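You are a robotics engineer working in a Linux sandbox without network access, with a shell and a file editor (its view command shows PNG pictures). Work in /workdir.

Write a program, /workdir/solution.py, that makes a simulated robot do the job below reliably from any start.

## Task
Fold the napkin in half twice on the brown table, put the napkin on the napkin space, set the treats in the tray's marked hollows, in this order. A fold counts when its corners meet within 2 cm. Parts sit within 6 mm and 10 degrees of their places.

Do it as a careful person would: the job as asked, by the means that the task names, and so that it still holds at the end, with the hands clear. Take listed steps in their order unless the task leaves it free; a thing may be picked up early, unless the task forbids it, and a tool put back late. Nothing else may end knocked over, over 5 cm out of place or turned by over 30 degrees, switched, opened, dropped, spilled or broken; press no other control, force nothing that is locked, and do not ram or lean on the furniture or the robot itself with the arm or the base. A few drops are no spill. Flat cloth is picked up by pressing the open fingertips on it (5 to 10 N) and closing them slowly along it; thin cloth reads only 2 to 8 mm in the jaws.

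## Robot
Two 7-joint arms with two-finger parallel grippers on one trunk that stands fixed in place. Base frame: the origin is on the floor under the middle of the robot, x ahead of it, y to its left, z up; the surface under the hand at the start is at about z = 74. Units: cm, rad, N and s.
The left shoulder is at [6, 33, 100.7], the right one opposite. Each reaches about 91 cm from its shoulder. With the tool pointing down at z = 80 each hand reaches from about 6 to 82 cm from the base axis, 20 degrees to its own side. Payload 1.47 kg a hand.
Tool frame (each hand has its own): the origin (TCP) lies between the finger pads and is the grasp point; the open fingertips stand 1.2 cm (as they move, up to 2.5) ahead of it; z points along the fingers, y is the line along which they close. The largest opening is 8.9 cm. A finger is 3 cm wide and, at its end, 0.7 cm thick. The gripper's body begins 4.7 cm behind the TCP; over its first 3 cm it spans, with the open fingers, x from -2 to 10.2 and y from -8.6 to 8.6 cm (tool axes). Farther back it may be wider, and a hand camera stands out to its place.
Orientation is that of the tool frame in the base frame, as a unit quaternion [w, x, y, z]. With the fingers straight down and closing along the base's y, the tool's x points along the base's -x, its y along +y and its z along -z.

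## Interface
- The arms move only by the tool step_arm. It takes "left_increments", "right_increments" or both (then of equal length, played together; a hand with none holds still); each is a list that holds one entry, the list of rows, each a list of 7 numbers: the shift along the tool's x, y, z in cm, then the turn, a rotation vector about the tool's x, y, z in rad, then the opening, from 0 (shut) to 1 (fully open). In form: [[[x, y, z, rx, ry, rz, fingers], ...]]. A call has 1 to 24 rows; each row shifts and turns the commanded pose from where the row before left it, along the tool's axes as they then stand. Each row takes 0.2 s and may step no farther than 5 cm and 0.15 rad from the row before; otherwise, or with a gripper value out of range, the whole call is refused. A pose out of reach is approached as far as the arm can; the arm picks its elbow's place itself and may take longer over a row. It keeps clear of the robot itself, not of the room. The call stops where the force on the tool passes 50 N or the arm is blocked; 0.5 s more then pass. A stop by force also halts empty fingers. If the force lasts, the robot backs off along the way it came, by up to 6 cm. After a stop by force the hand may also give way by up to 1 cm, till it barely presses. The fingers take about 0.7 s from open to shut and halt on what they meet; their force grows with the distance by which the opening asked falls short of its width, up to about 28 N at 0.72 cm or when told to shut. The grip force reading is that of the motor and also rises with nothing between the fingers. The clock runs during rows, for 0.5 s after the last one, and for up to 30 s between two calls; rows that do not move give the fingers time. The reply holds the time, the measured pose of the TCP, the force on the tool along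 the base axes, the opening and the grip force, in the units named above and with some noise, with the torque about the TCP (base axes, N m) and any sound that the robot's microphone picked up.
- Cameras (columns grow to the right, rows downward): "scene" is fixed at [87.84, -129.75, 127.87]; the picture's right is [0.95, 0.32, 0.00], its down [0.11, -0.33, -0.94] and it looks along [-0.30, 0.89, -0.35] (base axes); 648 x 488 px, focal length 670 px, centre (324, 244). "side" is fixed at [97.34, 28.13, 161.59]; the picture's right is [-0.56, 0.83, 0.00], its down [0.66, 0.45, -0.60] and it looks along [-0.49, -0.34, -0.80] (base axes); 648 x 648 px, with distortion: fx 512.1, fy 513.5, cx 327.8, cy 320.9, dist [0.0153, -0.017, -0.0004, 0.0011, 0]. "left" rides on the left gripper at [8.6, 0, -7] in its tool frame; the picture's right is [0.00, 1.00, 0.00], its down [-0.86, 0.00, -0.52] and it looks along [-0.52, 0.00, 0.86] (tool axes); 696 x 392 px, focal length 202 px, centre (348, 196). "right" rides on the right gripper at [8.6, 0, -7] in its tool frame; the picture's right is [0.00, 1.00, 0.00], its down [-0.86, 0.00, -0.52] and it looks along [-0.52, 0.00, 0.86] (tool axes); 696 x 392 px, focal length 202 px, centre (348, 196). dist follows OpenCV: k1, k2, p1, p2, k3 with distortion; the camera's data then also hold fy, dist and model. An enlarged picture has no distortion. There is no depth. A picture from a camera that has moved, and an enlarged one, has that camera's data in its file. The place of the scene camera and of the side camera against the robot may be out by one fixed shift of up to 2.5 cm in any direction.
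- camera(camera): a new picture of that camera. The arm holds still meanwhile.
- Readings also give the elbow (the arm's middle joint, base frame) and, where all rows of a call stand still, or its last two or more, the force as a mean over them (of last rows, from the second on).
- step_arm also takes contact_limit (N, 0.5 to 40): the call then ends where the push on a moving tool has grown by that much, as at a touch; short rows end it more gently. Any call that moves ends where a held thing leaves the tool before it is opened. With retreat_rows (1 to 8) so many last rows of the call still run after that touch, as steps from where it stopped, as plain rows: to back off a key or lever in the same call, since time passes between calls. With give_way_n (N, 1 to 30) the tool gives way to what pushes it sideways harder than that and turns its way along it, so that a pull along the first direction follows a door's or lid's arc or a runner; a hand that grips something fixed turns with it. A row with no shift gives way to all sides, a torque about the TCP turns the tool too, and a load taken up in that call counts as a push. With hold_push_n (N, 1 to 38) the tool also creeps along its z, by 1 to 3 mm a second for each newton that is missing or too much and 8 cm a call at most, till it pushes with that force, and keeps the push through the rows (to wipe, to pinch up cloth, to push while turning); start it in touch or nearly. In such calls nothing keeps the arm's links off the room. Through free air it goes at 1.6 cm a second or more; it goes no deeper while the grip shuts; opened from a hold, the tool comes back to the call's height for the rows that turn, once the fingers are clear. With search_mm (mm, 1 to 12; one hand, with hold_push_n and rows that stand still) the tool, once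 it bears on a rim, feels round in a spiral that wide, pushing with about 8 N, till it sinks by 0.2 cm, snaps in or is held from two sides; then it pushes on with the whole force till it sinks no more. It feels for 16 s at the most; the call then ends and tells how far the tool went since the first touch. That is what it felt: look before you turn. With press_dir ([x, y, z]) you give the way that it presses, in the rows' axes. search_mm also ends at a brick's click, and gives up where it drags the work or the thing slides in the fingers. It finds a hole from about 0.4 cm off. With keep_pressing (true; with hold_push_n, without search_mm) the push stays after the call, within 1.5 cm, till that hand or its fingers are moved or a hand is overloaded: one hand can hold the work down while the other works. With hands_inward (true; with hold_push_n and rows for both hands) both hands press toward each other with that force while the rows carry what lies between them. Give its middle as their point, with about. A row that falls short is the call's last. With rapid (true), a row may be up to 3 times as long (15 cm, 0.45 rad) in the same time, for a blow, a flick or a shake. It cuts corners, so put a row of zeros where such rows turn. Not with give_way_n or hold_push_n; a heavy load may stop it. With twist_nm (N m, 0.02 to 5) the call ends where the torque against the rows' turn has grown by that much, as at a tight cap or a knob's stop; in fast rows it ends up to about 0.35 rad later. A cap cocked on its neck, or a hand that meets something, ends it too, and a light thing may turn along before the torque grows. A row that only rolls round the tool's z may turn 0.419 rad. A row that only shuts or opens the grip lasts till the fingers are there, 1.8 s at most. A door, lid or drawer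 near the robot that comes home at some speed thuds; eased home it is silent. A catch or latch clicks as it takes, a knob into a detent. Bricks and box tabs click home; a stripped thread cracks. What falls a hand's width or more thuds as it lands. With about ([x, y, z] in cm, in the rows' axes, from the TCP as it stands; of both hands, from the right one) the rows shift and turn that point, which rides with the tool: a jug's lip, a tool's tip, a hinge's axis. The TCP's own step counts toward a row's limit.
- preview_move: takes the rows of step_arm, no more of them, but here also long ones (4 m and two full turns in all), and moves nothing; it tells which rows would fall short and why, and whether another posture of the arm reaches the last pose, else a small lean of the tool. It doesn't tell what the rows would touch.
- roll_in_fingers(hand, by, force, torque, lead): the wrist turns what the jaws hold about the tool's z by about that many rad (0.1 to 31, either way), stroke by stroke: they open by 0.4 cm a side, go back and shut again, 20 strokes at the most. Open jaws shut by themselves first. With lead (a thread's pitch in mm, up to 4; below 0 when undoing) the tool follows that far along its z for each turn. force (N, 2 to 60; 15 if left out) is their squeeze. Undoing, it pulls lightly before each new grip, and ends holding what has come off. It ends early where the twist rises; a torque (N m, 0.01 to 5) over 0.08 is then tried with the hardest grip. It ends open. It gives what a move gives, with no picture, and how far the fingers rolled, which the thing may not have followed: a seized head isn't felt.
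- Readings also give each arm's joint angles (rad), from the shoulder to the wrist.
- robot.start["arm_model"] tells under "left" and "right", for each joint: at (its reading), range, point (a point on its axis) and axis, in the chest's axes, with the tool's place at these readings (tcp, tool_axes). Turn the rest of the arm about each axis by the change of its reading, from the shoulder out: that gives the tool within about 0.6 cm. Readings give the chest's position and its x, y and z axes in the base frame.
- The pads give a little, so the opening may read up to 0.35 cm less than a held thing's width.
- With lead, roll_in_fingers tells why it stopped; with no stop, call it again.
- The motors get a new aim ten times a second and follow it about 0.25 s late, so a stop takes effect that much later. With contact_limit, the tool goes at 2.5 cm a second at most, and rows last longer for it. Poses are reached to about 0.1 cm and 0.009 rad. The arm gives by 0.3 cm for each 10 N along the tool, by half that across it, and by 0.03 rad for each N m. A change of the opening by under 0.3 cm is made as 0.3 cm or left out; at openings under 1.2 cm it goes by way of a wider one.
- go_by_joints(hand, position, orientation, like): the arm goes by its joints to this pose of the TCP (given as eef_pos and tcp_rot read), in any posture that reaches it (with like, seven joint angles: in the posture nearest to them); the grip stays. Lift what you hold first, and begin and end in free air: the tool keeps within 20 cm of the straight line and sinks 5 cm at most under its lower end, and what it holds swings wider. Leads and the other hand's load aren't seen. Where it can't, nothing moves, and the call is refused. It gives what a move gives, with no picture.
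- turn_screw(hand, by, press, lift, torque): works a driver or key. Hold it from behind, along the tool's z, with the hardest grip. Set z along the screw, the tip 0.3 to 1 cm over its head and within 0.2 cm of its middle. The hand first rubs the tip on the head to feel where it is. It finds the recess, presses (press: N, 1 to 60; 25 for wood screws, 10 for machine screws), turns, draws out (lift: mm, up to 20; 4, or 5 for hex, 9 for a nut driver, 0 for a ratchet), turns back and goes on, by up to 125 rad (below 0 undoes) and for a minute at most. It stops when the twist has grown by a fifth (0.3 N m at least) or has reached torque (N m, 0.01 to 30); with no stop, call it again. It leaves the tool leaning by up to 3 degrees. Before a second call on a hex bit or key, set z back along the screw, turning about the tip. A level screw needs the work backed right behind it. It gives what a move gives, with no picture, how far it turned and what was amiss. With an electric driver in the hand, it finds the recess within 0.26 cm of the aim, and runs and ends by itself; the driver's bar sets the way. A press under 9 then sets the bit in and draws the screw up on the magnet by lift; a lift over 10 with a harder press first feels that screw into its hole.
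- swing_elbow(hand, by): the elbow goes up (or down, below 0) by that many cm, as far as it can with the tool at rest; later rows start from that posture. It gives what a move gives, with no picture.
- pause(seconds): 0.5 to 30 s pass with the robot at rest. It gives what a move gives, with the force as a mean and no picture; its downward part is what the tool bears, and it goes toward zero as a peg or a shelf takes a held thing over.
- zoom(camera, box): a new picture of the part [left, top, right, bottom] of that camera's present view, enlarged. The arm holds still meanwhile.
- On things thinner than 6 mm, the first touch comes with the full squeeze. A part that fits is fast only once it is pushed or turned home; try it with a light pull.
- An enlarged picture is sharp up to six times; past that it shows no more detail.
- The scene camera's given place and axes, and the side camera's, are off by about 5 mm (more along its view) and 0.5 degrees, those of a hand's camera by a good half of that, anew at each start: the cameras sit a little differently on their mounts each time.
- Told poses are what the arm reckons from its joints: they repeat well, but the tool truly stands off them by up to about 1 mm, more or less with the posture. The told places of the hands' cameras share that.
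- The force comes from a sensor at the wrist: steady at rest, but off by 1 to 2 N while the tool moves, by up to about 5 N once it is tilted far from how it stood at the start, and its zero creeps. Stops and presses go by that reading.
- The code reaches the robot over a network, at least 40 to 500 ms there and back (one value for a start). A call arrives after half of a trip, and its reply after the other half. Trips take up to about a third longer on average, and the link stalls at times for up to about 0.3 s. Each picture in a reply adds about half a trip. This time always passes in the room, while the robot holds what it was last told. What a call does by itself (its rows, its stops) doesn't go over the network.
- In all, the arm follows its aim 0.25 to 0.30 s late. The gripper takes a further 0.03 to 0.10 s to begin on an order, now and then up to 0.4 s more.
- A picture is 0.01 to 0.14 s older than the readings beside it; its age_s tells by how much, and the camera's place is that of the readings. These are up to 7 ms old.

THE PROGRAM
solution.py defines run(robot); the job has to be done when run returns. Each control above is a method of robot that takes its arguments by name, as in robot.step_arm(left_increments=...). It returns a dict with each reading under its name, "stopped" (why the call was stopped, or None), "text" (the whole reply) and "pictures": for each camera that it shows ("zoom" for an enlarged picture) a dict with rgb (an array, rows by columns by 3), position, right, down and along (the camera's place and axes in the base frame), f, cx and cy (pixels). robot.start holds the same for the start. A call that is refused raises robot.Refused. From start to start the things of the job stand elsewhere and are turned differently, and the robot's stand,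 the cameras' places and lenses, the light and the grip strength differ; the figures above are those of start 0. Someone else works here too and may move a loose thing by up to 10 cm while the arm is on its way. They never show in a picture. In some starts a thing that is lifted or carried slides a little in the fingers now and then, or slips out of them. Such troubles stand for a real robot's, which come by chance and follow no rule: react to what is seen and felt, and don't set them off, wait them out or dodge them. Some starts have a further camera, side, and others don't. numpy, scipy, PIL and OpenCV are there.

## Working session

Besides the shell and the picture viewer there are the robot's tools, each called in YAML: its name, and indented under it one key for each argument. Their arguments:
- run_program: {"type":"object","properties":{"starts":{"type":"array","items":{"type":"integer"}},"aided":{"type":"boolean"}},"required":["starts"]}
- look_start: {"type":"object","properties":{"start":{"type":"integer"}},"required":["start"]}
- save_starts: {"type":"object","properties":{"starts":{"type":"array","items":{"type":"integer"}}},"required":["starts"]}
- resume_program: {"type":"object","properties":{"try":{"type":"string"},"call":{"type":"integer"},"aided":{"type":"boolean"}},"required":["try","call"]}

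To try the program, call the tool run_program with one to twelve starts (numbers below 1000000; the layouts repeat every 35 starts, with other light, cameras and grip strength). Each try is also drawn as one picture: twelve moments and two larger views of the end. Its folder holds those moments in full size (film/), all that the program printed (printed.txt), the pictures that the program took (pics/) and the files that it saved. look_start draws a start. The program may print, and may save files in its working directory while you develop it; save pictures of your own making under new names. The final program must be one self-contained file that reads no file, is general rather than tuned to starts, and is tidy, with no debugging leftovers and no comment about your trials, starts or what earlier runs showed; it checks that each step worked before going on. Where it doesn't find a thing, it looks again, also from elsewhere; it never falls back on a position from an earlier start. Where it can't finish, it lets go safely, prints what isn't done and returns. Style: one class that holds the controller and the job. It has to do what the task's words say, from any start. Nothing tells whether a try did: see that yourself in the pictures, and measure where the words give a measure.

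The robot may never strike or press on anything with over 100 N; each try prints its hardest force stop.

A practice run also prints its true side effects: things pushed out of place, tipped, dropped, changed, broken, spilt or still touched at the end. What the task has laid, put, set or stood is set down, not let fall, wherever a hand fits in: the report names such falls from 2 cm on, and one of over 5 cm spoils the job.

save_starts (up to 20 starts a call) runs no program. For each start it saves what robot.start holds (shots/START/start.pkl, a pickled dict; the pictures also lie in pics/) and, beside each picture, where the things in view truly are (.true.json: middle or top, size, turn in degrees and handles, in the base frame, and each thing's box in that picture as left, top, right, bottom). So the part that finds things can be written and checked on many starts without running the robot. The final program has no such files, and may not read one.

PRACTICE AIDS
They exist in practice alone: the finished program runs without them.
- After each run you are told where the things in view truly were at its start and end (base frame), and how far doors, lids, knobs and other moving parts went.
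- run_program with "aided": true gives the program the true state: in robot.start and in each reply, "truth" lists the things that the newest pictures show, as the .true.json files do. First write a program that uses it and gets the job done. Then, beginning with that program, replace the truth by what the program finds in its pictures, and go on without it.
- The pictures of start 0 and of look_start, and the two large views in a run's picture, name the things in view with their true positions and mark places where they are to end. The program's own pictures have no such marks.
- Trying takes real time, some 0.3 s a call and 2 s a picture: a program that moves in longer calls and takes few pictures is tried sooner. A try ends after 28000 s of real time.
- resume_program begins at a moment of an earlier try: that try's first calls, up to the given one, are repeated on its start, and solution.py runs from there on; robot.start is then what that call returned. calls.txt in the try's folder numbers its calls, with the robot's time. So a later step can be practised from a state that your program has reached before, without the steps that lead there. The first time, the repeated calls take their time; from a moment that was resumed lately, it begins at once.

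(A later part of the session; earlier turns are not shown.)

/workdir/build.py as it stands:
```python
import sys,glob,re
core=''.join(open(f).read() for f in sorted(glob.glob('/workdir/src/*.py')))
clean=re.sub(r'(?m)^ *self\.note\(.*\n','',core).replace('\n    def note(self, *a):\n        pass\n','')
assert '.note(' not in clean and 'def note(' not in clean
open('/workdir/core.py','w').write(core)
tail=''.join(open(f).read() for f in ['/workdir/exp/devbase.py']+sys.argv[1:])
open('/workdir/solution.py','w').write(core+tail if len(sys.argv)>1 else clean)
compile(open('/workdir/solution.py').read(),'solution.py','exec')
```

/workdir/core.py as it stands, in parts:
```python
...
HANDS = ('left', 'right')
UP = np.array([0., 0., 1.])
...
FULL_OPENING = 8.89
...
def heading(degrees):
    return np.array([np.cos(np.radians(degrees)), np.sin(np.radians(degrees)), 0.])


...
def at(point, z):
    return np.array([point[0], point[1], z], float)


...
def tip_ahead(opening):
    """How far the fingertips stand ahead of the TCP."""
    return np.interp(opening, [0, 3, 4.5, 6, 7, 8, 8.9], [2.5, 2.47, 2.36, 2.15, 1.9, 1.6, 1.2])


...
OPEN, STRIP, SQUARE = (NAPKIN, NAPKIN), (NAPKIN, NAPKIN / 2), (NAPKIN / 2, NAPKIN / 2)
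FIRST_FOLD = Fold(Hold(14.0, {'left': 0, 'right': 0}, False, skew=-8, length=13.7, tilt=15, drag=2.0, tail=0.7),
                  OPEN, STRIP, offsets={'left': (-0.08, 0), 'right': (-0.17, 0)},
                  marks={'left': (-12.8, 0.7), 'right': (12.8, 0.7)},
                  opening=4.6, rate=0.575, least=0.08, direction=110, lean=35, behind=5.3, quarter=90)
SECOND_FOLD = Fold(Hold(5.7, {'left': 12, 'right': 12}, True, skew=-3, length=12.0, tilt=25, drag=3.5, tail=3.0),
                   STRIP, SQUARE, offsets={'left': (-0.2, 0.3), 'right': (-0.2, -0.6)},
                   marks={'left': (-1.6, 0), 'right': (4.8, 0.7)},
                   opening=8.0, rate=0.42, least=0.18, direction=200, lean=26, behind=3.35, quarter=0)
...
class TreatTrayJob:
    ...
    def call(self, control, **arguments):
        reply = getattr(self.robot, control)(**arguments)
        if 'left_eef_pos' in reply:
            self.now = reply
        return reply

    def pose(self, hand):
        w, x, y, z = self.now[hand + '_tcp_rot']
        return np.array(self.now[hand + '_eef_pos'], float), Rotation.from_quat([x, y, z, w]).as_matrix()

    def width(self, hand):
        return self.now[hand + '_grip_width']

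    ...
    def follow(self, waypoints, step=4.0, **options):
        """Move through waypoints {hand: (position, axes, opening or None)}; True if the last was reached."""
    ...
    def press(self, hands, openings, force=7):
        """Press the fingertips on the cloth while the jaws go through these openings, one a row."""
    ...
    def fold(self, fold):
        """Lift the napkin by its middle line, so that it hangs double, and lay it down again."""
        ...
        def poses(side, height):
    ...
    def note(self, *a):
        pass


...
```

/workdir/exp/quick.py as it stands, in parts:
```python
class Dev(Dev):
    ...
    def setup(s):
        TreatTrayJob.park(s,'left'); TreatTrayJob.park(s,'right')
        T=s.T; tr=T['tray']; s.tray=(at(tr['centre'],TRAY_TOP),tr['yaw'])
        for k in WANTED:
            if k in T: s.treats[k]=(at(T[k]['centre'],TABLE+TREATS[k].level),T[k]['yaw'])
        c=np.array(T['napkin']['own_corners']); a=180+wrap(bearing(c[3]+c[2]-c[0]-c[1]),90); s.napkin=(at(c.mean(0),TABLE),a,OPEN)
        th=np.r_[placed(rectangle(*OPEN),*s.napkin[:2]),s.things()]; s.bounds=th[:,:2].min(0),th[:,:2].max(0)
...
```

```bash
cd /workdir && cat > exp/lv.py <<'E'
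class Dev(Dev):
    def make_way(s): pass
    def corners(s,c=None):
        s.call('zoom',camera='scene',box=[0,0,648,488]); return np.array(s.T['napkin']['own_corners'])
    def offs(s,tag,tip,a):
        c=s.corners(); k=(c-at(tip,74))@np.c_[heading(a),heading(a+90),UP]
        s.note('OFF',tag,'gap',max(np.linalg.norm(p-q) for p in c for q in c),'along',k[:,0].round(2),'across',k[:,1].round(2),'z',k[:,2].round(1),'top',s.T['napkin']['top_z'],'w',s.width('left'),s.width('right'))
    def held(s,tag):
        l,r=(p+tip_ahead(0)*a[:,2] for p,a in map(s.pose,HANDS)); s.offs(tag,(l+r)/2,s.napkin[1])
    def lay(s,hold,stages):
        end,d,lean=stages[-1][-1]; super().lay(hold,stages)
        if s.napkin[2]==STRIP: s.offs('free',end,d)
    def lead(s,hold,steps): TreatTrayJob.lead(s,hold,steps)
    def pinch(s,fold,poses):
        W=fold.opening; a=s.napkin[1]; sunk = tip_ahead(0) - tip_ahead(W) - 0.9
        if fold.size==OPEN: return TreatTrayJob.pinch(s,fold,poses)
        s.follow([{hand: (position + sunk * axes[:, 2] + z * UP, axes, W) for hand, (position, axes, _) in poses.items()} for z in (5, 0, 0, 0)])
        zero={h:np.array(s.now[h+'_torque']) for h in HANDS}
        def tq(tag):
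            T={h:float((s.now[h+'_torque']-zero[h])@heading(a+90)) for h in HANDS}
            s.note('TQ',tag,T['left'],T['right'],*[s.now[h+'_ft_force'][2] for h in HANDS],*[(s.pose(h)[0]+2.5*s.pose(h)[1][:,2]-poses[h][0]-2.5*poses[h][1][:,2])@heading(a) for h in HANDS]); return T
        s.press(HANDS,np.array([W]*5)); still=[0]*6+[W/FULL_OPENING]
        for i in range(2):
            T=tq('l%d'%i)
            s.call('step_arm',hold_push_n=7,**{h+'_increments':[[[0,0,0,.055*(T[h]-s.goal[h])*np.sign(s.pose(h)[1][:,0]@heading(a+90)),0,0,still[-1]]]+[still]*3] for h in HANDS})
        tq('l2'); cl=np.linspace(W,0,round(W/fold.rate)+1)
        s.press(HANDS,cl[1:11]); tq('mid'); s.held('mid'); s.press(HANDS,np.r_[cl[11:],0,0]); tq('end'); s.held('p0')
        s.note('pinch', [(hand, s.width(hand)) for hand in poses])
@guarded
def run(j):
    g=[(-1,-1),(-1,0),(-1,1),(0,-1),(0,0),(0,1),(1,-1),(1,0),(1,1),(0,0),(1,-1),(-1,1)][j.start_no//35%12]
    j.goal=dict(zip(HANDS,.18*np.array(g))); j.note('VAR',*g)
    j.setup(); j.fold(FIRST_FOLD._replace(hold=FIRST_FOLD.hold._replace(skew=-6))); j.fold(SECOND_FOLD._replace(hold=SECOND_FOLD.hold._replace(skew=-3)))
    print(*j.gaps,'real %.0f'%(time.time()-j.t0))
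E
python build.py exp/quick.py exp/lv.py; python -c "print([35*k+l for k,l in zip(range(168,180),(0,4,5,7,33,34,4,0,7,5,34,33))])"
```

```text
[5880, 5919, 5955, 5992, 6053, 6089, 6094, 6125, 6167, 6200, 6264, 6298]
```

run_program:
  starts: [5880,5919,5955,5992,6053,6089,6094,6125,6167,6200,6264,6298]
  aided: true

```text
start 5880: the program ran to its end; ended at 90 s after 37 calls; force stops 0; side effects: none; picture: runs/074_start5880/film.png
truly, at the start (base frame, cm): napkin middle [50.6, 17.4, 74.2], its own corners [[34.8, 33.3, 74.0], [34.2, 2.1, 74.0], [66.2, 1.2, 74.1], [66.8, 33.1, 74.0]], 100% lying open; brown table top [66.0, -5.0, 74.0], turned -90.0 degrees; napkin space top [47.1, -22.0, 74.8], turned -94.0 degrees; wooden treat tray middle [46.5, -31.1, 74.9], turned -94.0 degrees; small milk bottle middle [65.8, -58.3, 79.2], turned 145.0 degrees; mince pie middle [78.4, -30.0, 75.4], turned -69.0 degrees; small orange middle [68.8, -30.2, 76.2], turned 134.0 degrees; small apple middle [78.0, -13.7, 76.4], turned -91.0 degrees; carrot middle [64.8, -11.9, 75.1], turned 25.0 degrees
truly, at the end (base frame, cm): napkin middle [50.2, 9.1, 74.5], its own corners [[59.6, 5.5, 74.1], [59.7, 4.6, 74.1], [59.6, 4.6, 74.0], [59.7, 5.6, 74.1]], 23% lying open; brown table top [66.0, -5.0, 74.0], turned -90.0 degrees; napkin space top [47.1, -22.0, 74.8], turned -94.0 degrees; wooden treat tray middle [46.5, -31.1, 74.9], turned -94.0 degrees; small milk bottle middle [65.8, -58.3, 79.2], turned 145.0 degrees; mince pie middle [78.4, -30.0, 75.4], turned -69.0 degrees; small orange middle [68.8, -30.2, 76.2], turned 134.0 degrees; small apple middle [78.0, -13.7, 76.4], turned -91.0 degrees; carrot middle [64.8, -11.9, 75.1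], turned 25.0 degrees
strip 0.2 square 1.0 real 321

start 5919: the program ran to its end; ended at 84 s after 37 calls; force stops 0; side effects: none; picture: runs/074_start5919/film.png
truly, at the start (base frame, cm): napkin middle [47.6, 19.6, 74.2], its own corners [[37.3, 39.5, 74.0], [27.4, 10.0, 74.0], [57.5, -0.6, 74.1], [67.8, 29.7, 74.0]], 100% lying open; brown table top [61.0, -5.0, 74.0], turned -90.0 degrees; napkin space top [41.6, -18.1, 74.8], turned -90.0 degrees; wooden treat tray middle [41.6, -27.2, 74.9], turned -90.0 degrees; small milk bottle middle [67.2, -25.6, 79.2], turned 177.0 degrees; mince pie middle [73.5, -44.5, 75.4], turned 123.0 degrees; small orange middle [60.3, -48.5, 76.2], turned 57.0 degrees; small apple middle [58.7, -37.7, 76.4], turned -168.0 degrees; carrot middle [69.2, -11.0, 75.1], turned 17.0 degrees
truly, at the end (base frame, cm): napkin middle [50.5, 9.6, 74.4], its own corners [[59.8, 5.7, 74.1], [59.9, 4.8, 74.0], [60.0, 4.9, 74.0], [59.8, 5.5, 74.1]], 23% lying open; brown table top [61.0, -5.0, 74.0], turned -90.0 degrees; napkin space top [41.6, -18.1, 74.8], turned -90.0 degrees; wooden treat tray middle [41.6, -27.2, 74.9], turned -90.0 degrees; small milk bottle middle [67.2, -25.6, 79.2], turned 177.0 degrees; mince pie middle [73.5, -44.5, 75.4], turned 123.0 degrees; small orange middle [60.3, -48.5, 76.2], turned 57.0 degrees; small apple middle [58.7, -37.7, 76.4], turned -168.0 degrees; carrot middle [69.2, -11.0, 75.1], turned 17.0 degrees; blue greeting card middle [87.0, 7.0, 79.3], turned -81.0 degrees
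strip 0.4 square 0.9 real 306

start 5955: the program ran to its end; ended at 83 s after 37 calls; force stops 0; side effects: none; picture: runs/074_start5955/film.png
truly, at the start (base frame, cm): napkin middle [58.3, 21.1, 74.2], its own corners [[47.5, 40.7, 74.0], [38.4, 11.0, 74.0], [68.8, 1.2, 74.1], [78.2, 31.7, 74.0]], 100% lying open; brown table top [71.0, -5.0, 74.0], turned -90.0 degrees; napkin space top [52.2, -12.9, 74.8], turned -90.0 degrees; wooden treat tray middle [52.3, -22.0, 74.9], turned -90.0 degrees; small milk bottle middle [65.3, -48.9, 79.2], turned -101.0 degrees; mince pie middle [85.8, -33.3, 75.4], turned -131.0 degrees; small orange middle [77.8, -24.0, 76.2], turned -39.0 degrees; small apple middle [67.6, -60.7, 76.4], turned 44.0 degrees; carrot middle [68.9, -15.4, 75.1], turned -10.0 degrees
truly, at the end (base frame, cm): napkin middle [50.9, 11.1, 74.9], its own corners [[60.7, 8.2, 74.1], [60.3, 7.2, 74.0], [59.8, 7.7, 74.0], [60.2, 7.5, 74.1]], 22% lying open; brown table top [71.0, -5.0, 74.0], turned -90.0 degrees; napkin space top [52.2, -12.9, 74.8], turned -90.0 degrees; wooden treat tray middle [52.3, -22.0, 74.9], turned -90.0 degrees; small milk bottle middle [65.3, -48.9, 79.2], turned -101.0 degrees; mince pie middle [85.8, -33.3, 75.4], turned -131.0 degrees; small orange middle [77.8, -24.0, 76.2], turned -39.0 degrees; small apple middle [67.6, -60.7, 76.4], turned 44.0 degrees; carrot middle [68.9, -15.4, 75.1], turned -10.0 degrees
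strip 0.5 square 1.1 real 276

start 5992: the program ran to its end; ended at 101 s after 37 calls; force stops 0; side effects: none; picture: runs/074_start5992/film.png
truly, at the start (base frame, cm): napkin middle [56.4, 20.9, 74.2], its own corners [[35.8, 29.6, 74.0], [47.0, 0.6, 74.0], [77.0, 11.8, 74.1], [65.4, 41.6, 74.0]], 100% lying open; brown table top [66.0, -5.0, 74.0], turned -90.0 degrees; napkin space top [44.4, -21.4, 74.8], turned -87.0 degrees; wooden treat tray middle [44.8, -30.5, 74.9], turned -87.0 degrees; small milk bottle middle [65.6, -55.0, 79.2], turned 137.0 degrees; mince pie middle [64.4, -28.0, 75.4], turned -146.0 degrees; small orange middle [66.1, -45.3, 76.2], turned 88.0 degrees; small apple middle [81.1, -13.1, 76.4], turned 45.0 degrees; carrot middle [69.7, -16.3, 75.1], turned -17.0 degrees
truly, at the end (base frame, cm): napkin middle [50.4, 10.0, 74.6], its own corners [[60.1, 6.5, 74.0], [60.5, 7.1, 74.0], [59.7, 5.5, 74.0], [59.7, 6.6, 74.2]], 24% lying open; brown table top [66.0, -5.0, 74.0], turned -90.0 degrees; napkin space top [44.4, -21.4, 74.8], turned -87.0 degrees; wooden treat tray middle [44.8, -30.5, 74.9], turned -87.0 degrees; small milk bottle middle [65.6, -55.0, 79.2], turned 137.0 degrees; mince pie middle [64.4, -28.0, 75.4], turned -146.0 degrees; small orange middle [66.1, -45.3, 76.2], turned 88.0 degrees; small apple middle [81.1, -13.1, 76.4], turned 45.0 degrees; carrot middle [69.7, -16.3, 75.1], turned -17.0 degrees
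strip 0.2 square 1.8 real 307

start 6053: the program ran to its end; ended at 95 s after 37 calls; force stops 0; side effects: none; picture: runs/074_start6053/film.png
truly, at the start (base frame, cm): napkin middle [40.2, 9.9, 74.2], its own corners [[23.2, 24.5, 74.0], [25.1, -6.6, 74.0], [57.0, -5.1, 74.1], [55.1, 26.8, 74.0]], 100% lying open; brown table top [56.0, -5.0, 74.0], turned -90.0 degrees; napkin space top [36.5, -25.0, 74.8], turned -90.0 degrees; wooden treat tray middle [36.4, -34.1, 74.9], turned -90.0 degrees; small milk bottle middle [60.2, -40.3, 79.2], turned -14.0 degrees; mince pie middle [66.6, -31.0, 75.4], turned 65.0 degrees; small orange middle [62.1, -51.7, 76.2], turned -74.0 degrees; small apple middle [55.8, -22.8, 76.4], turned 85.0 degrees; carrot middle [60.6, -9.1, 75.1], turned -14.0 degrees; blue greeting card middle [82.0, 7.0, 79.3], turned -81.0 degrees; white greeting card middle [82.0, -51.0, 79.3], turned -106.0 degrees
truly, at the end (base frame, cm): napkin middle [50.3, 9.0, 74.3], its own corners [[59.7, 5.1, 74.1], [60.0, 4.2, 74.1], [59.9, 4.5, 74.0], [59.4, 5.1, 74.2]], 24% lying open; brown table top [56.0, -5.0, 74.0], turned -90.0 degrees; napkin space top [36.5, -25.0, 74.8], turned -90.0 degrees; wooden treat tray middle [36.4, -34.1, 74.9], turned -90.0 degrees; small milk bottle middle [60.2, -40.3, 79.2], turned -14.0 degrees; mince pie middle [66.6, -31.0, 75.4], turned 65.0 degrees; small orange middle [62.1, -51.7, 76.2], turned -74.0 degrees; small apple middle [55.8, -22.8, 76.4], turned 85.0 degrees; carrot middle [60.6, -9.1, 75.1], turned -14.0 degrees; blue greeting card middle [82.0, 7.0, 79.3], turned -81.0 degrees; green greeting card middle [82.0, 23.0, 79.3], turned -96.0 degrees
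strip 0.5 square 1.1 real 368

start 6089: the program ran to its end; ended at 95 s after 37 calls; force stops 0; side effects: none; picture: runs/074_start6089/film.png
truly, at the start (base frame, cm): napkin middle [51.3, 14.0, 74.2], its own corners [[33.3, 27.2, 74.0], [37.5, -3.6, 74.0], [69.2, 0.3, 74.1], [64.9, 32.0, 74.0]], 100% lying open; brown table top [61.0, -10.0, 74.0], turned -90.0 degrees; napkin space top [41.1, -32.7, 74.8], turned -93.0 degrees; wooden treat tray middle [40.6, -41.9, 74.9], turned -93.0 degrees; small milk bottle middle [66.5, -55.1, 79.2], turned -174.0 degrees; mince pie middle [76.2, -25.4, 75.4], turned 138.0 degrees; small orange middle [58.7, -46.0, 76.2], turned -75.0 degrees; small apple middle [62.9, -26.7, 76.4], turned 93.0 degrees; carrot middle [68.2, -10.8, 75.1], turned 21.0 degrees
truly, at the end (base frame, cm): napkin middle [50.5, 9.5, 74.5], its own corners [[60.2, 5.8, 74.1], [60.5, 6.0, 74.1], [59.6, 4.2, 74.0], [59.8, 5.7, 74.1]], 24% lying open; brown table top [61.0, -10.0, 74.0], turned -90.0 degrees; napkin space top [41.1, -32.7, 74.8], turned -93.0 degrees; wooden treat tray middle [40.6, -41.9, 74.9], turned -93.0 degrees; small milk bottle middle [66.5, -55.1, 79.2], turned -174.0 degrees; mince pie middle [76.2, -25.4, 75.4], turned 138.0 degrees; small orange middle [58.7, -46.0, 76.2], turned -75.0 degrees; small apple middle [62.9, -26.7, 76.4], turned 93.0 degrees; carrot middle [68.2, -10.8, 75.1], turned 21.0 degrees; blue greeting card middle [87.0, 2.0, 79.3], turned -81.0 degrees
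strip 0.3 square 2.0 real 328

start 6094: the program ran to its end; ended at 89 s after 37 calls; force stops 0; side effects: none; picture: runs/074_start6094/film.png
truly, at the start (base frame, cm): napkin middle [47.6, 19.6, 74.2], its own corners [[37.4, 39.5, 74.0], [27.4, 10.0, 74.0], [57.5, -0.6, 74.1], [67.8, 29.7, 74.0]], 100% lying open; brown table top [61.0, -5.0, 74.0], turned -90.0 degrees; napkin space top [41.6, -18.1, 74.8], turned -90.0 degrees; wooden treat tray middle [41.6, -27.2, 74.9], turned -90.0 degrees; small milk bottle middle [67.2, -25.6, 79.2], turned 177.0 degrees; mince pie middle [73.5, -44.6, 75.4], turned 123.0 degrees; small orange middle [60.3, -48.5, 76.2], turned 57.0 degrees; small apple middle [58.7, -37.7, 76.4], turned -168.0 degrees; carrot middle [69.2, -11.1, 75.1], turned 17.0 degrees
truly, at the end (base frame, cm): napkin middle [50.2, 9.0, 74.4], its own corners [[59.7, 5.0, 74.0], [59.2, 3.6, 74.1], [58.2, 2.6, 74.0], [59.9, 5.0, 74.0]], 24% lying open; brown table top [61.0, -5.0, 74.0], turned -90.0 degrees; napkin space top [41.6, -18.1, 74.8], turned -90.0 degrees; wooden treat tray middle [41.6, -27.2, 74.9], turned -90.0 degrees; small milk bottle middle [67.2, -25.6, 79.2], turned 177.0 degrees; mince pie middle [73.5, -44.6, 75.4], turned 123.0 degrees; small orange middle [60.3, -48.5, 76.2], turned 57.0 degrees; small apple middle [58.7, -37.7, 76.4], turned -168.0 degrees; carrot middle [69.2, -11.1, 75.1], turned 17.0 degrees; blue greeting card middle [87.0, 7.0, 79.3], turned -81.0 degrees
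strip 0.3 square 2.9 real 318

start 6125: the program ran to its end; ended at 92 s after 37 calls; force stops 0; side effects: none; picture: runs/074_start6125/film.png
truly, at the start (base frame, cm): napkin middle [50.6, 17.4, 74.2], its own corners [[34.8, 33.2, 74.0], [34.2, 2.1, 74.0], [66.2, 1.1, 74.1], [66.8, 33.1, 74.0]], 100% lying open; brown table top [66.0, -5.0, 74.0], turned -90.0 degrees; napkin space top [47.1, -22.0, 74.8], turned -94.0 degrees; wooden treat tray middle [46.5, -31.1, 74.9], turned -94.0 degrees; small milk bottle middle [65.7, -58.3, 79.2], turned 145.0 degrees; mince pie middle [78.3, -30.0, 75.4], turned -69.0 degrees; small orange middle [68.8, -30.3, 76.2], turned 134.0 degrees; small apple middle [78.0, -13.7, 76.4], turned -91.0 degrees; carrot middle [64.8, -11.9, 75.1], turned 25.0 degrees
truly, at the end (base frame, cm): napkin middle [50.4, 9.7, 74.7], its own corners [[59.5, 5.9, 74.3], [60.2, 6.3, 74.4], [59.8, 5.9, 74.0], [59.6, 6.2, 74.3]], 22% lying open; brown table top [66.0, -5.0, 74.0], turned -90.0 degrees; napkin space top [47.1, -22.0, 74.8], turned -94.0 degrees; wooden treat tray middle [46.5, -31.1, 74.9], turned -94.0 degrees; small milk bottle middle [65.7, -58.3, 79.2], turned 145.0 degrees; mince pie middle [78.3, -30.0, 75.4], turned -69.0 degrees; small orange middle [68.8, -30.3, 76.2], turned 134.0 degrees; small apple middle [78.0, -13.7, 76.4], turned -91.0 degrees; carrot middle [64.8, -11.9, 75.1], turned 25.0 degrees
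strip 0.3 square 0.8 real 322

start 6167: the program ran to its end; ended at 107 s after 37 calls; force stops 0; side effects: none; picture: runs/074_start6167/film.png
truly, at the start (base frame, cm): napkin middle [56.4, 20.9, 74.2], its own corners [[35.8, 29.6, 74.0], [47.0, 0.6, 74.0], [77.0, 11.8, 74.1], [65.4, 41.6, 74.0]], 100% lying open; brown table top [66.0, -5.0, 74.0], turned -90.0 degrees; napkin space top [44.4, -21.4, 74.8], turned -87.0 degrees; wooden treat tray middle [44.8, -30.5, 74.9], turned -87.0 degrees; small milk bottle middle [65.6, -55.0, 79.2], turned 137.0 degrees; mince pie middle [64.4, -28.0, 75.4], turned -146.0 degrees; small orange middle [66.1, -45.3, 76.2], turned 88.0 degrees; small apple middle [81.1, -13.1, 76.4], turned 45.0 degrees; carrot middle [69.7, -16.3, 75.1], turned -17.0 degrees
truly, at the end (base frame, cm): napkin middle [50.5, 9.7, 74.6], its own corners [[60.2, 6.3, 74.2], [60.4, 6.2, 74.1], [60.0, 5.4, 74.0], [59.8, 6.1, 74.2]], 23% lying open; brown table top [66.0, -5.0, 74.0], turned -90.0 degrees; napkin space top [44.4, -21.4, 74.8], turned -87.0 degrees; wooden treat tray middle [44.8, -30.5, 74.9], turned -87.0 degrees; small milk bottle middle [65.6, -55.0, 79.2], turned 137.0 degrees; mince pie middle [64.4, -28.0, 75.4], turned -146.0 degrees; small orange middle [66.1, -45.3, 76.2], turned 88.0 degrees; small apple middle [81.1, -13.1, 76.4], turned 45.0 degrees; carrot middle [69.7, -16.3, 75.1], turned -17.0 degrees
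strip 0.4 square 0.9 real 351

start 6200: the program ran to its end; ended at 94 s after 38 calls; force stops 0; side effects: none; picture: runs/074_start6200/film.png
truly, at the start (base frame, cm): napkin middle [58.3, 21.1, 74.2], its own corners [[47.5, 40.7, 74.0], [38.4, 11.0, 74.0], [68.8, 1.2, 74.1], [78.2, 31.7, 74.0]], 100% lying open; brown table top [71.0, -5.0, 74.0], turned -90.0 degrees; napkin space top [52.2, -12.9, 74.8], turned -90.0 degrees; wooden treat tray middle [52.3, -22.0, 74.9], turned -90.0 degrees; small milk bottle middle [65.3, -48.9, 79.2], turned -101.0 degrees; mince pie middle [85.8, -33.3, 75.4], turned -131.0 degrees; small orange middle [77.8, -24.0, 76.2], turned -39.0 degrees; small apple middle [67.6, -60.7, 76.4], turned 44.0 degrees; carrot middle [68.9, -15.4, 75.1], turned -10.0 degrees
truly, at the end (base frame, cm): napkin middle [50.7, 11.0, 74.5], its own corners [[60.1, 7.1, 74.1], [60.3, 6.5, 74.1], [60.4, 6.4, 74.0], [59.7, 6.8, 74.7]], 24% lying open; brown table top [71.0, -5.0, 74.0], turned -90.0 degrees; napkin space top [52.2, -12.9, 74.8], turned -90.0 degrees; wooden treat tray middle [52.3, -22.0, 74.9], turned -90.0 degrees; small milk bottle middle [65.3, -48.9, 79.2], turned -101.0 degrees; mince pie middle [85.8, -33.3, 75.4], turned -131.0 degrees; small orange middle [77.8, -24.0, 76.2], turned -39.0 degrees; small apple middle [67.6, -60.7, 76.4], turned 44.0 degrees; carrot middle [68.9, -15.4, 75.1], turned -10.0 degrees
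strip 0.3 square 1.1 real 337

start 6264: the program ran to its end; ended at 97 s after 37 calls; force stops 0; side effects: none; picture: runs/074_start6264/film.png
truly, at the start (base frame, cm): napkin middle [51.3, 14.0, 74.2], its own corners [[33.3, 27.2, 74.0], [37.5, -3.6, 74.0], [69.2, 0.3, 74.1], [64.9, 32.0, 74.0]], 100% lying open; brown table top [61.0, -10.0, 74.0], turned -90.0 degrees; napkin space top [41.1, -32.7, 74.8], turned -93.0 degrees; wooden treat tray middle [40.6, -41.9, 74.9], turned -93.0 degrees; small milk bottle middle [66.5, -55.1, 79.2], turned -174.0 degrees; mince pie middle [76.2, -25.4, 75.4], turned 138.0 degrees; small orange middle [58.7, -46.0, 76.2], turned -75.0 degrees; small apple middle [62.9, -26.7, 76.4], turned 93.0 degrees; carrot middle [68.2, -10.8, 75.1], turned 21.0 degrees
truly, at the end (base frame, cm): napkin middle [50.4, 9.1, 74.4], its own corners [[60.3, 5.5, 74.0], [59.9, 4.7, 74.0], [58.5, 2.7, 74.0], [59.9, 5.4, 74.2]], 25% lying open; brown table top [61.0, -10.0, 74.0], turned -90.0 degrees; napkin space top [41.1, -32.7, 74.8], turned -93.0 degrees; wooden treat tray middle [40.6, -41.9, 74.9], turned -93.0 degrees; small milk bottle middle [66.5, -55.1, 79.2], turned -174.0 degrees; mince pie middle [76.2, -25.4, 75.4], turned 138.0 degrees; small orange middle [58.7, -46.0, 76.2], turned -75.0 degrees; small apple middle [62.9, -26.7, 76.4], turned 93.0 degrees; carrot middle [68.2, -10.8, 75.1], turned 21.0 degrees; blue greeting card middle [87.0, 2.0, 79.3], turned -81.0 degrees
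strip 0.3 square 3.3 real 335

start 6298: the program ran to its end; ended at 99 s after 37 calls; force stops 0; side effects: none; picture: runs/074_start6298/film.png
truly, at the start (base frame, cm): napkin middle [40.2, 9.9, 74.2], its own corners [[23.2, 24.5, 74.0], [25.1, -6.6, 74.0], [57.0, -5.1, 74.1], [55.1, 26.8, 74.0]], 100% lying open; brown table top [56.0, -5.0, 74.0], turned -90.0 degrees; napkin space top [36.5, -25.0, 74.8], turned -90.0 degrees; wooden treat tray middle [36.4, -34.1, 74.9], turned -90.0 degrees; small milk bottle middle [60.2, -40.3, 79.2], turned -14.0 degrees; mince pie middle [66.6, -31.0, 75.4], turned 65.0 degrees; small orange middle [62.1, -51.7, 76.2], turned -74.0 degrees; small apple middle [55.8, -22.8, 76.4], turned 85.0 degrees; carrot middle [60.6, -9.1, 75.1], turned -14.0 degrees
truly, at the end (base frame, cm): napkin middle [50.4, 9.9, 74.4], its own corners [[59.9, 6.0, 74.1], [60.0, 5.8, 74.1], [60.0, 5.8, 74.0], [59.5, 5.9, 74.2]], 23% lying open; brown table top [56.0, -5.0, 74.0], turned -90.0 degrees; napkin space top [36.5, -25.0, 74.8], turned -90.0 degrees; wooden treat tray middle [36.4, -34.1, 74.9], turned -90.0 degrees; small milk bottle middle [60.2, -40.3, 79.2], turned -14.0 degrees; mince pie middle [66.6, -31.0, 75.4], turned 65.0 degrees; small orange middle [62.1, -51.7, 76.2], turned -74.0 degrees; small apple middle [55.8, -22.8, 76.4], turned 85.0 degrees; carrot middle [60.6, -9.1, 75.1], turned -14.0 degrees; blue greeting card middle [82.0, 7.0, 79.3], turned -81.0 degrees; green greeting card middle [82.0, 23.0, 79.3], turned -96.0 degrees
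strip 0.2 square 0.5 real 353
```

```bash
cd /workdir && cat exp/lv.py && cat exp/quick.py && ls runs | tail -15 && cat ms.py && cat rp.py
```

```text
class Dev(Dev):
    def make_way(s): pass
    def corners(s,c=None):
        s.call('zoom',camera='scene',box=[0,0,648,488]); return np.array(s.T['napkin']['own_corners'])
    def offs(s,tag,tip,a):
        c=s.corners(); k=(c-at(tip,74))@np.c_[heading(a),heading(a+90),UP]
        s.note('OFF',tag,'gap',max(np.linalg.norm(p-q) for p in c for q in c),'along',k[:,0].round(2),'across',k[:,1].round(2),'z',k[:,2].round(1),'top',s.T['napkin']['top_z'],'w',s.width('left'),s.width('right'))
    def held(s,tag):
        l,r=(p+tip_ahead(0)*a[:,2] for p,a in map(s.pose,HANDS)); s.offs(tag,(l+r)/2,s.napkin[1])
    def lay(s,hold,stages):
        end,d,lean=stages[-1][-1]; super().lay(hold,stages)
        if s.napkin[2]==STRIP: s.offs('free',end,d)
    def lead(s,hold,steps): TreatTrayJob.lead(s,hold,steps)
    def pinch(s,fold,poses):
        W=fold.opening; a=s.napkin[1]; sunk = tip_ahead(0) - tip_ahead(W) - 0.9
        if fold.size==OPEN: return TreatTrayJob.pinch(s,fold,poses)
        s.follow([{hand: (position + sunk * axes[:, 2] + z * UP, axes, W) for hand, (position, axes, _) in poses.items()} for z in (5, 0, 0, 0)])
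        zero={h:np.array(s.now[h+'_torque']) for h in HANDS}
        def tq(tag):
            T={h:float((s.now[h+'_torque']-zero[h])@heading(a+90)) for h in HANDS}
            s.note('TQ',tag,T['left'],T['right'],*[s.now[h+'_ft_force'][2] for h in HANDS],*[(s.pose(h)[0]+2.5*s.pose(h)[1][:,2]-poses[h][0]-2.5*poses[h][1][:,2])@heading(a) for h in HANDS]); return T
        s.press(HANDS,np.array([W]*5)); still=[0]*6+[W/FULL_OPENING]
        for i in range(2):
            T=tq('l%d'%i)
            s.call('step_arm',hold_push_n=7,**{h+'_increments':[[[0,0,0,.055*(T[h]-s.goal[h])*np.sign(s.pose(h)[1][:,0]@heading(a+90)),0,0,still[-1]]]+[still]*3] for h in HANDS})
        tq('l2'); cl=np.linspace(W,0,round(W/fold.rate)+1)
        s.press(HANDS,cl[1:11]); tq('mid'); s.held('mid'); s.press(HANDS,np.r_[cl[11:],0,0]); tq('end'); s.held('p0')
        s.note('pinch', [(hand, s.width(hand)) for hand in poses])
@guarded
def run(j):
    g=[(-1,-1),(-1,0),(-1,1),(0,-1),(0,0),(0,1),(1,-1),(1,0),(1,1),(0,0),(1,-1),(-1,1)][j.start_no//35%12]
    j.goal=dict(zip(HANDS,.18*np.array(g))); j.note('VAR',*g)
    j.setup(); j.fold(FIRST_FOLD._replace(hold=FIRST_FOLD.hold._replace(skew=-6))); j.fold(SECOND_FOLD._replace(hold=SECOND_FOLD.hold._replace(skew=-3)))
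    print(*j.gaps,'real %.0f'%(time.time()-j.t0))
class Dev(Dev):
    """cloth steps on the truth, for experiments"""
    shift1={'left':0,'right':0}; shift2={'left':(0,0),'right':(0,0)}
    def setup(s):
        TreatTrayJob.park(s,'left'); TreatTrayJob.park(s,'right')
        T=s.T; tr=T['tray']; s.tray=(at(tr['centre'],TRAY_TOP),tr['yaw'])
        for k in WANTED:
            if k in T: s.treats[k]=(at(T[k]['centre'],TABLE+TREATS[k].level),T[k]['yaw'])
        c=np.array(T['napkin']['own_corners']); a=180+wrap(bearing(c[3]+c[2]-c[0]-c[1]),90); s.napkin=(at(c.mean(0),TABLE),a,OPEN)
        th=np.r_[placed(rectangle(*OPEN),*s.napkin[:2]),s.things()]; s.bounds=th[:,:2].min(0),th[:,:2].max(0)
    def corners(s,c=None):
        s.snapshot('',s.napkin[0] if c is None else c,18); return np.array(s.T['napkin']['own_corners'])
    def view_tray(s): pass
    def see_napkin(s):
        m,a,size=s.napkin; c=s.corners()
        if size==STRIP: a+=wrap(bearing(c[2]-c[3])-a); m=at(placed((.1,-7.85),(c[2]+c[3])/2,a),m[2])
        if size==SQUARE: m=at(placed((1,-.65),np.array(s.T['napkin']['centre']),a),m[2])
        s.napkin=m,a,size; snap=s.snapshot; s.snapshot=lambda *a:0
        s.cloth({OPEN:'open',STRIP:'strip',SQUARE:'square' if m[2]<74.5 else 'tray'}[size]); s.snapshot=snap
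        return m,a
    def park(s,h):
        if s.napkin[2]==SQUARE: super().park(h)
    def aim(s,fold):
        hold,(middle,toward,_)=fold.hold,s.napkin
        hover=s.reaching(hold._replace(half=max(hold.half,11)),middle+13*UP,toward,0,fold.opening)
        if fold.size==STRIP:
            s.follow([{h:(s.pose(h)[0]+6*UP+(8 if h=='left' else -8)*heading(90),s.pose(h)[1],None) for h in HANDS}])
        for h in HANDS: s.travel(h,*hover[h])
        return {h:s.reaching(hold,placed(np.add(fold.offsets[h],s.shift2[h] if fold.size==STRIP else (s.shift1[h],0)),middle,toward),toward)[h] for h in HANDS}
    def offs(s,tag,tip,a):
        c=s.corners(tip-6*heading(a)); k=(c-at(tip,74))@np.c_[heading(a),heading(a+90),UP]
        s.note('OFF',tag,'gap',max(np.linalg.norm(p-q) for p in c for q in c),'along',k[:,0].round(1),'across',k[:,1].round(1),'z',k[:,2].round(1))
073_start5395
073_start5459
073_start5493
074_start5880
074_start5919
074_start5955
074_start5992
074_start6053
074_start6089
074_start6094
074_start6125
074_start6167
074_start6200
074_start6264
074_start6298
import sys,glob,re,numpy as np
np.set_printoptions(precision=2,suppress=True,linewidth=220,floatmode='fixed',sign=' ')
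M=np.array([[.5,-.5,-.5,.5],[1,0,0,-1],[0,1,-1,0]])
def modes(al,ac): return np.r_[M@al,M@ac]
def load(p):
  out=[]
  for r in sorted(glob.glob(f'runs/{p}*')):
    t=open(r+'/log.txt').read(); S=[]
    for tag,g,al,ac,z,top,a in re.findall(r'CLOTH (\S+) gap ([\d.]+) along \[(.*?)\] across \[(.*?)\] z \[(.*?)\] top (\S+) .*? at \[.*?\] (\S+)',t):
        al,ac=(np.array(x.split(),float) for x in(al,ac))
        S.append((tag,float(g),modes(al,ac),float(top),float(a),al,ac))
    sq=[s for s in S if s[0]=='square']; tr=[s for s in S if s[0]=='tray']; st=[s for s in S if s[0]=='strip']
    if sq and tr and len(re.findall(' pinch ',t))==2: out.append(dict(r=r[5:],var=re.findall(r' VAR (.*)',t)[0],strip=st[-1],sq=sq[0],slid=sq[-1],tray=tr[0],end=tr[-1],nip='nip' in ' '.join(re.findall(r' scoop .*',t)),w=re.findall(r' scoop (\S+)',t)[-1]))
  return out
if __name__=='__main__':
  print('modes: along U-L,0-3,1-2 | across U-L,0-3,1-2')
  A=[]
  for p in sys.argv[1:]:
    D=[d for d in load(p) if not d['nip']]; A+=D
    for d in D: print(d['r'][9:],'%-10s'%d['var'][:10],'sq %.1f'%d['sq'][1],d['sq'][2],'top %.1f'%d['sq'][3],'| drag',d['tray'][2]-d['slid'][2],'top %.1f>%.1f'%(d['slid'][3],d['tray'][3]),'turn %.0f'%(d['tray'][4]-d['slid'][4]),d['w'],'end %.1f'%d['end'][1])
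    X=np.array([d['tray'][2]-d['slid'][2] for d in D]); print(p,'drag mean',X.mean(0),'sd',X.std(0))
  for k in 'sq','slid','tray','end':
    X=np.array([d[k][2] for d in A]); print(k,'mean',X.mean(0),'sd',X.std(0),'gap %.2f'%np.mean([d[k][1] for d in A]))
import sys,glob,re,numpy as np
from ms import modes
R={}
for r in sorted(glob.glob(f'runs/{sys.argv[1]}*')):
    t=open(r+'/log.txt').read(); d={}; var=re.findall(r' VAR (.*)',t)[0]
    for tag,g,al,ac,z,top,w in re.findall(r'OFF (\S+) gap ([\d.]+) along \[(.*?)\] across \[(.*?)\] z \[(.*?)\] top (\S+) w (.*)',t):
        al,ac,z=(np.array(x.split(),float) for x in(al,ac,z))
        if tag!='free': al=-np.abs(al)
        d[tag]=modes(al,ac),al.mean(),float(top),w,z.max()
    sh=[(0,0)]+[tuple(map(float,x)) for x in re.findall(r'SHIFT (\S+) (\S+)',t)]
    print(r[-4:],var)
    if var[0]=='4':
      for i in range(4):
        if i: print('     o',d['o%d'%i][0],'%.1f top %.1f'%d['o%d'%i][1:3])
        print('  p%d'%i,'  ',d['p%d'%i][0],'%.1f top %.1f %s z%.1f'%d['p%d'%i][1:],sh[i])
      print('  free ',d['free'][0])
    else: print('  p0   ',d['p0'][0])
    for i in 1,2,3:
        a,b=d['p%d'%(i-1)][0],d['p%d'%i][0]
        R.setdefault(var,[]).append(np.r_[a[0],a[3],sh[i],b[0],b[3]])
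for v,X in R.items():
    X=np.array(X); A=np.c_[np.ones(len(X)),X[:,:4]]
    for k in 4,5:
        b=np.linalg.lstsq(A,X[:,k],rcond=None)[0]; print(v,'al ac'.split()[k-4],'const,al,ac,dl,dr',b,'res %.2f'%(X[:,k]-A@b).std(),'sd %.2f'%X[:,k].std())
```

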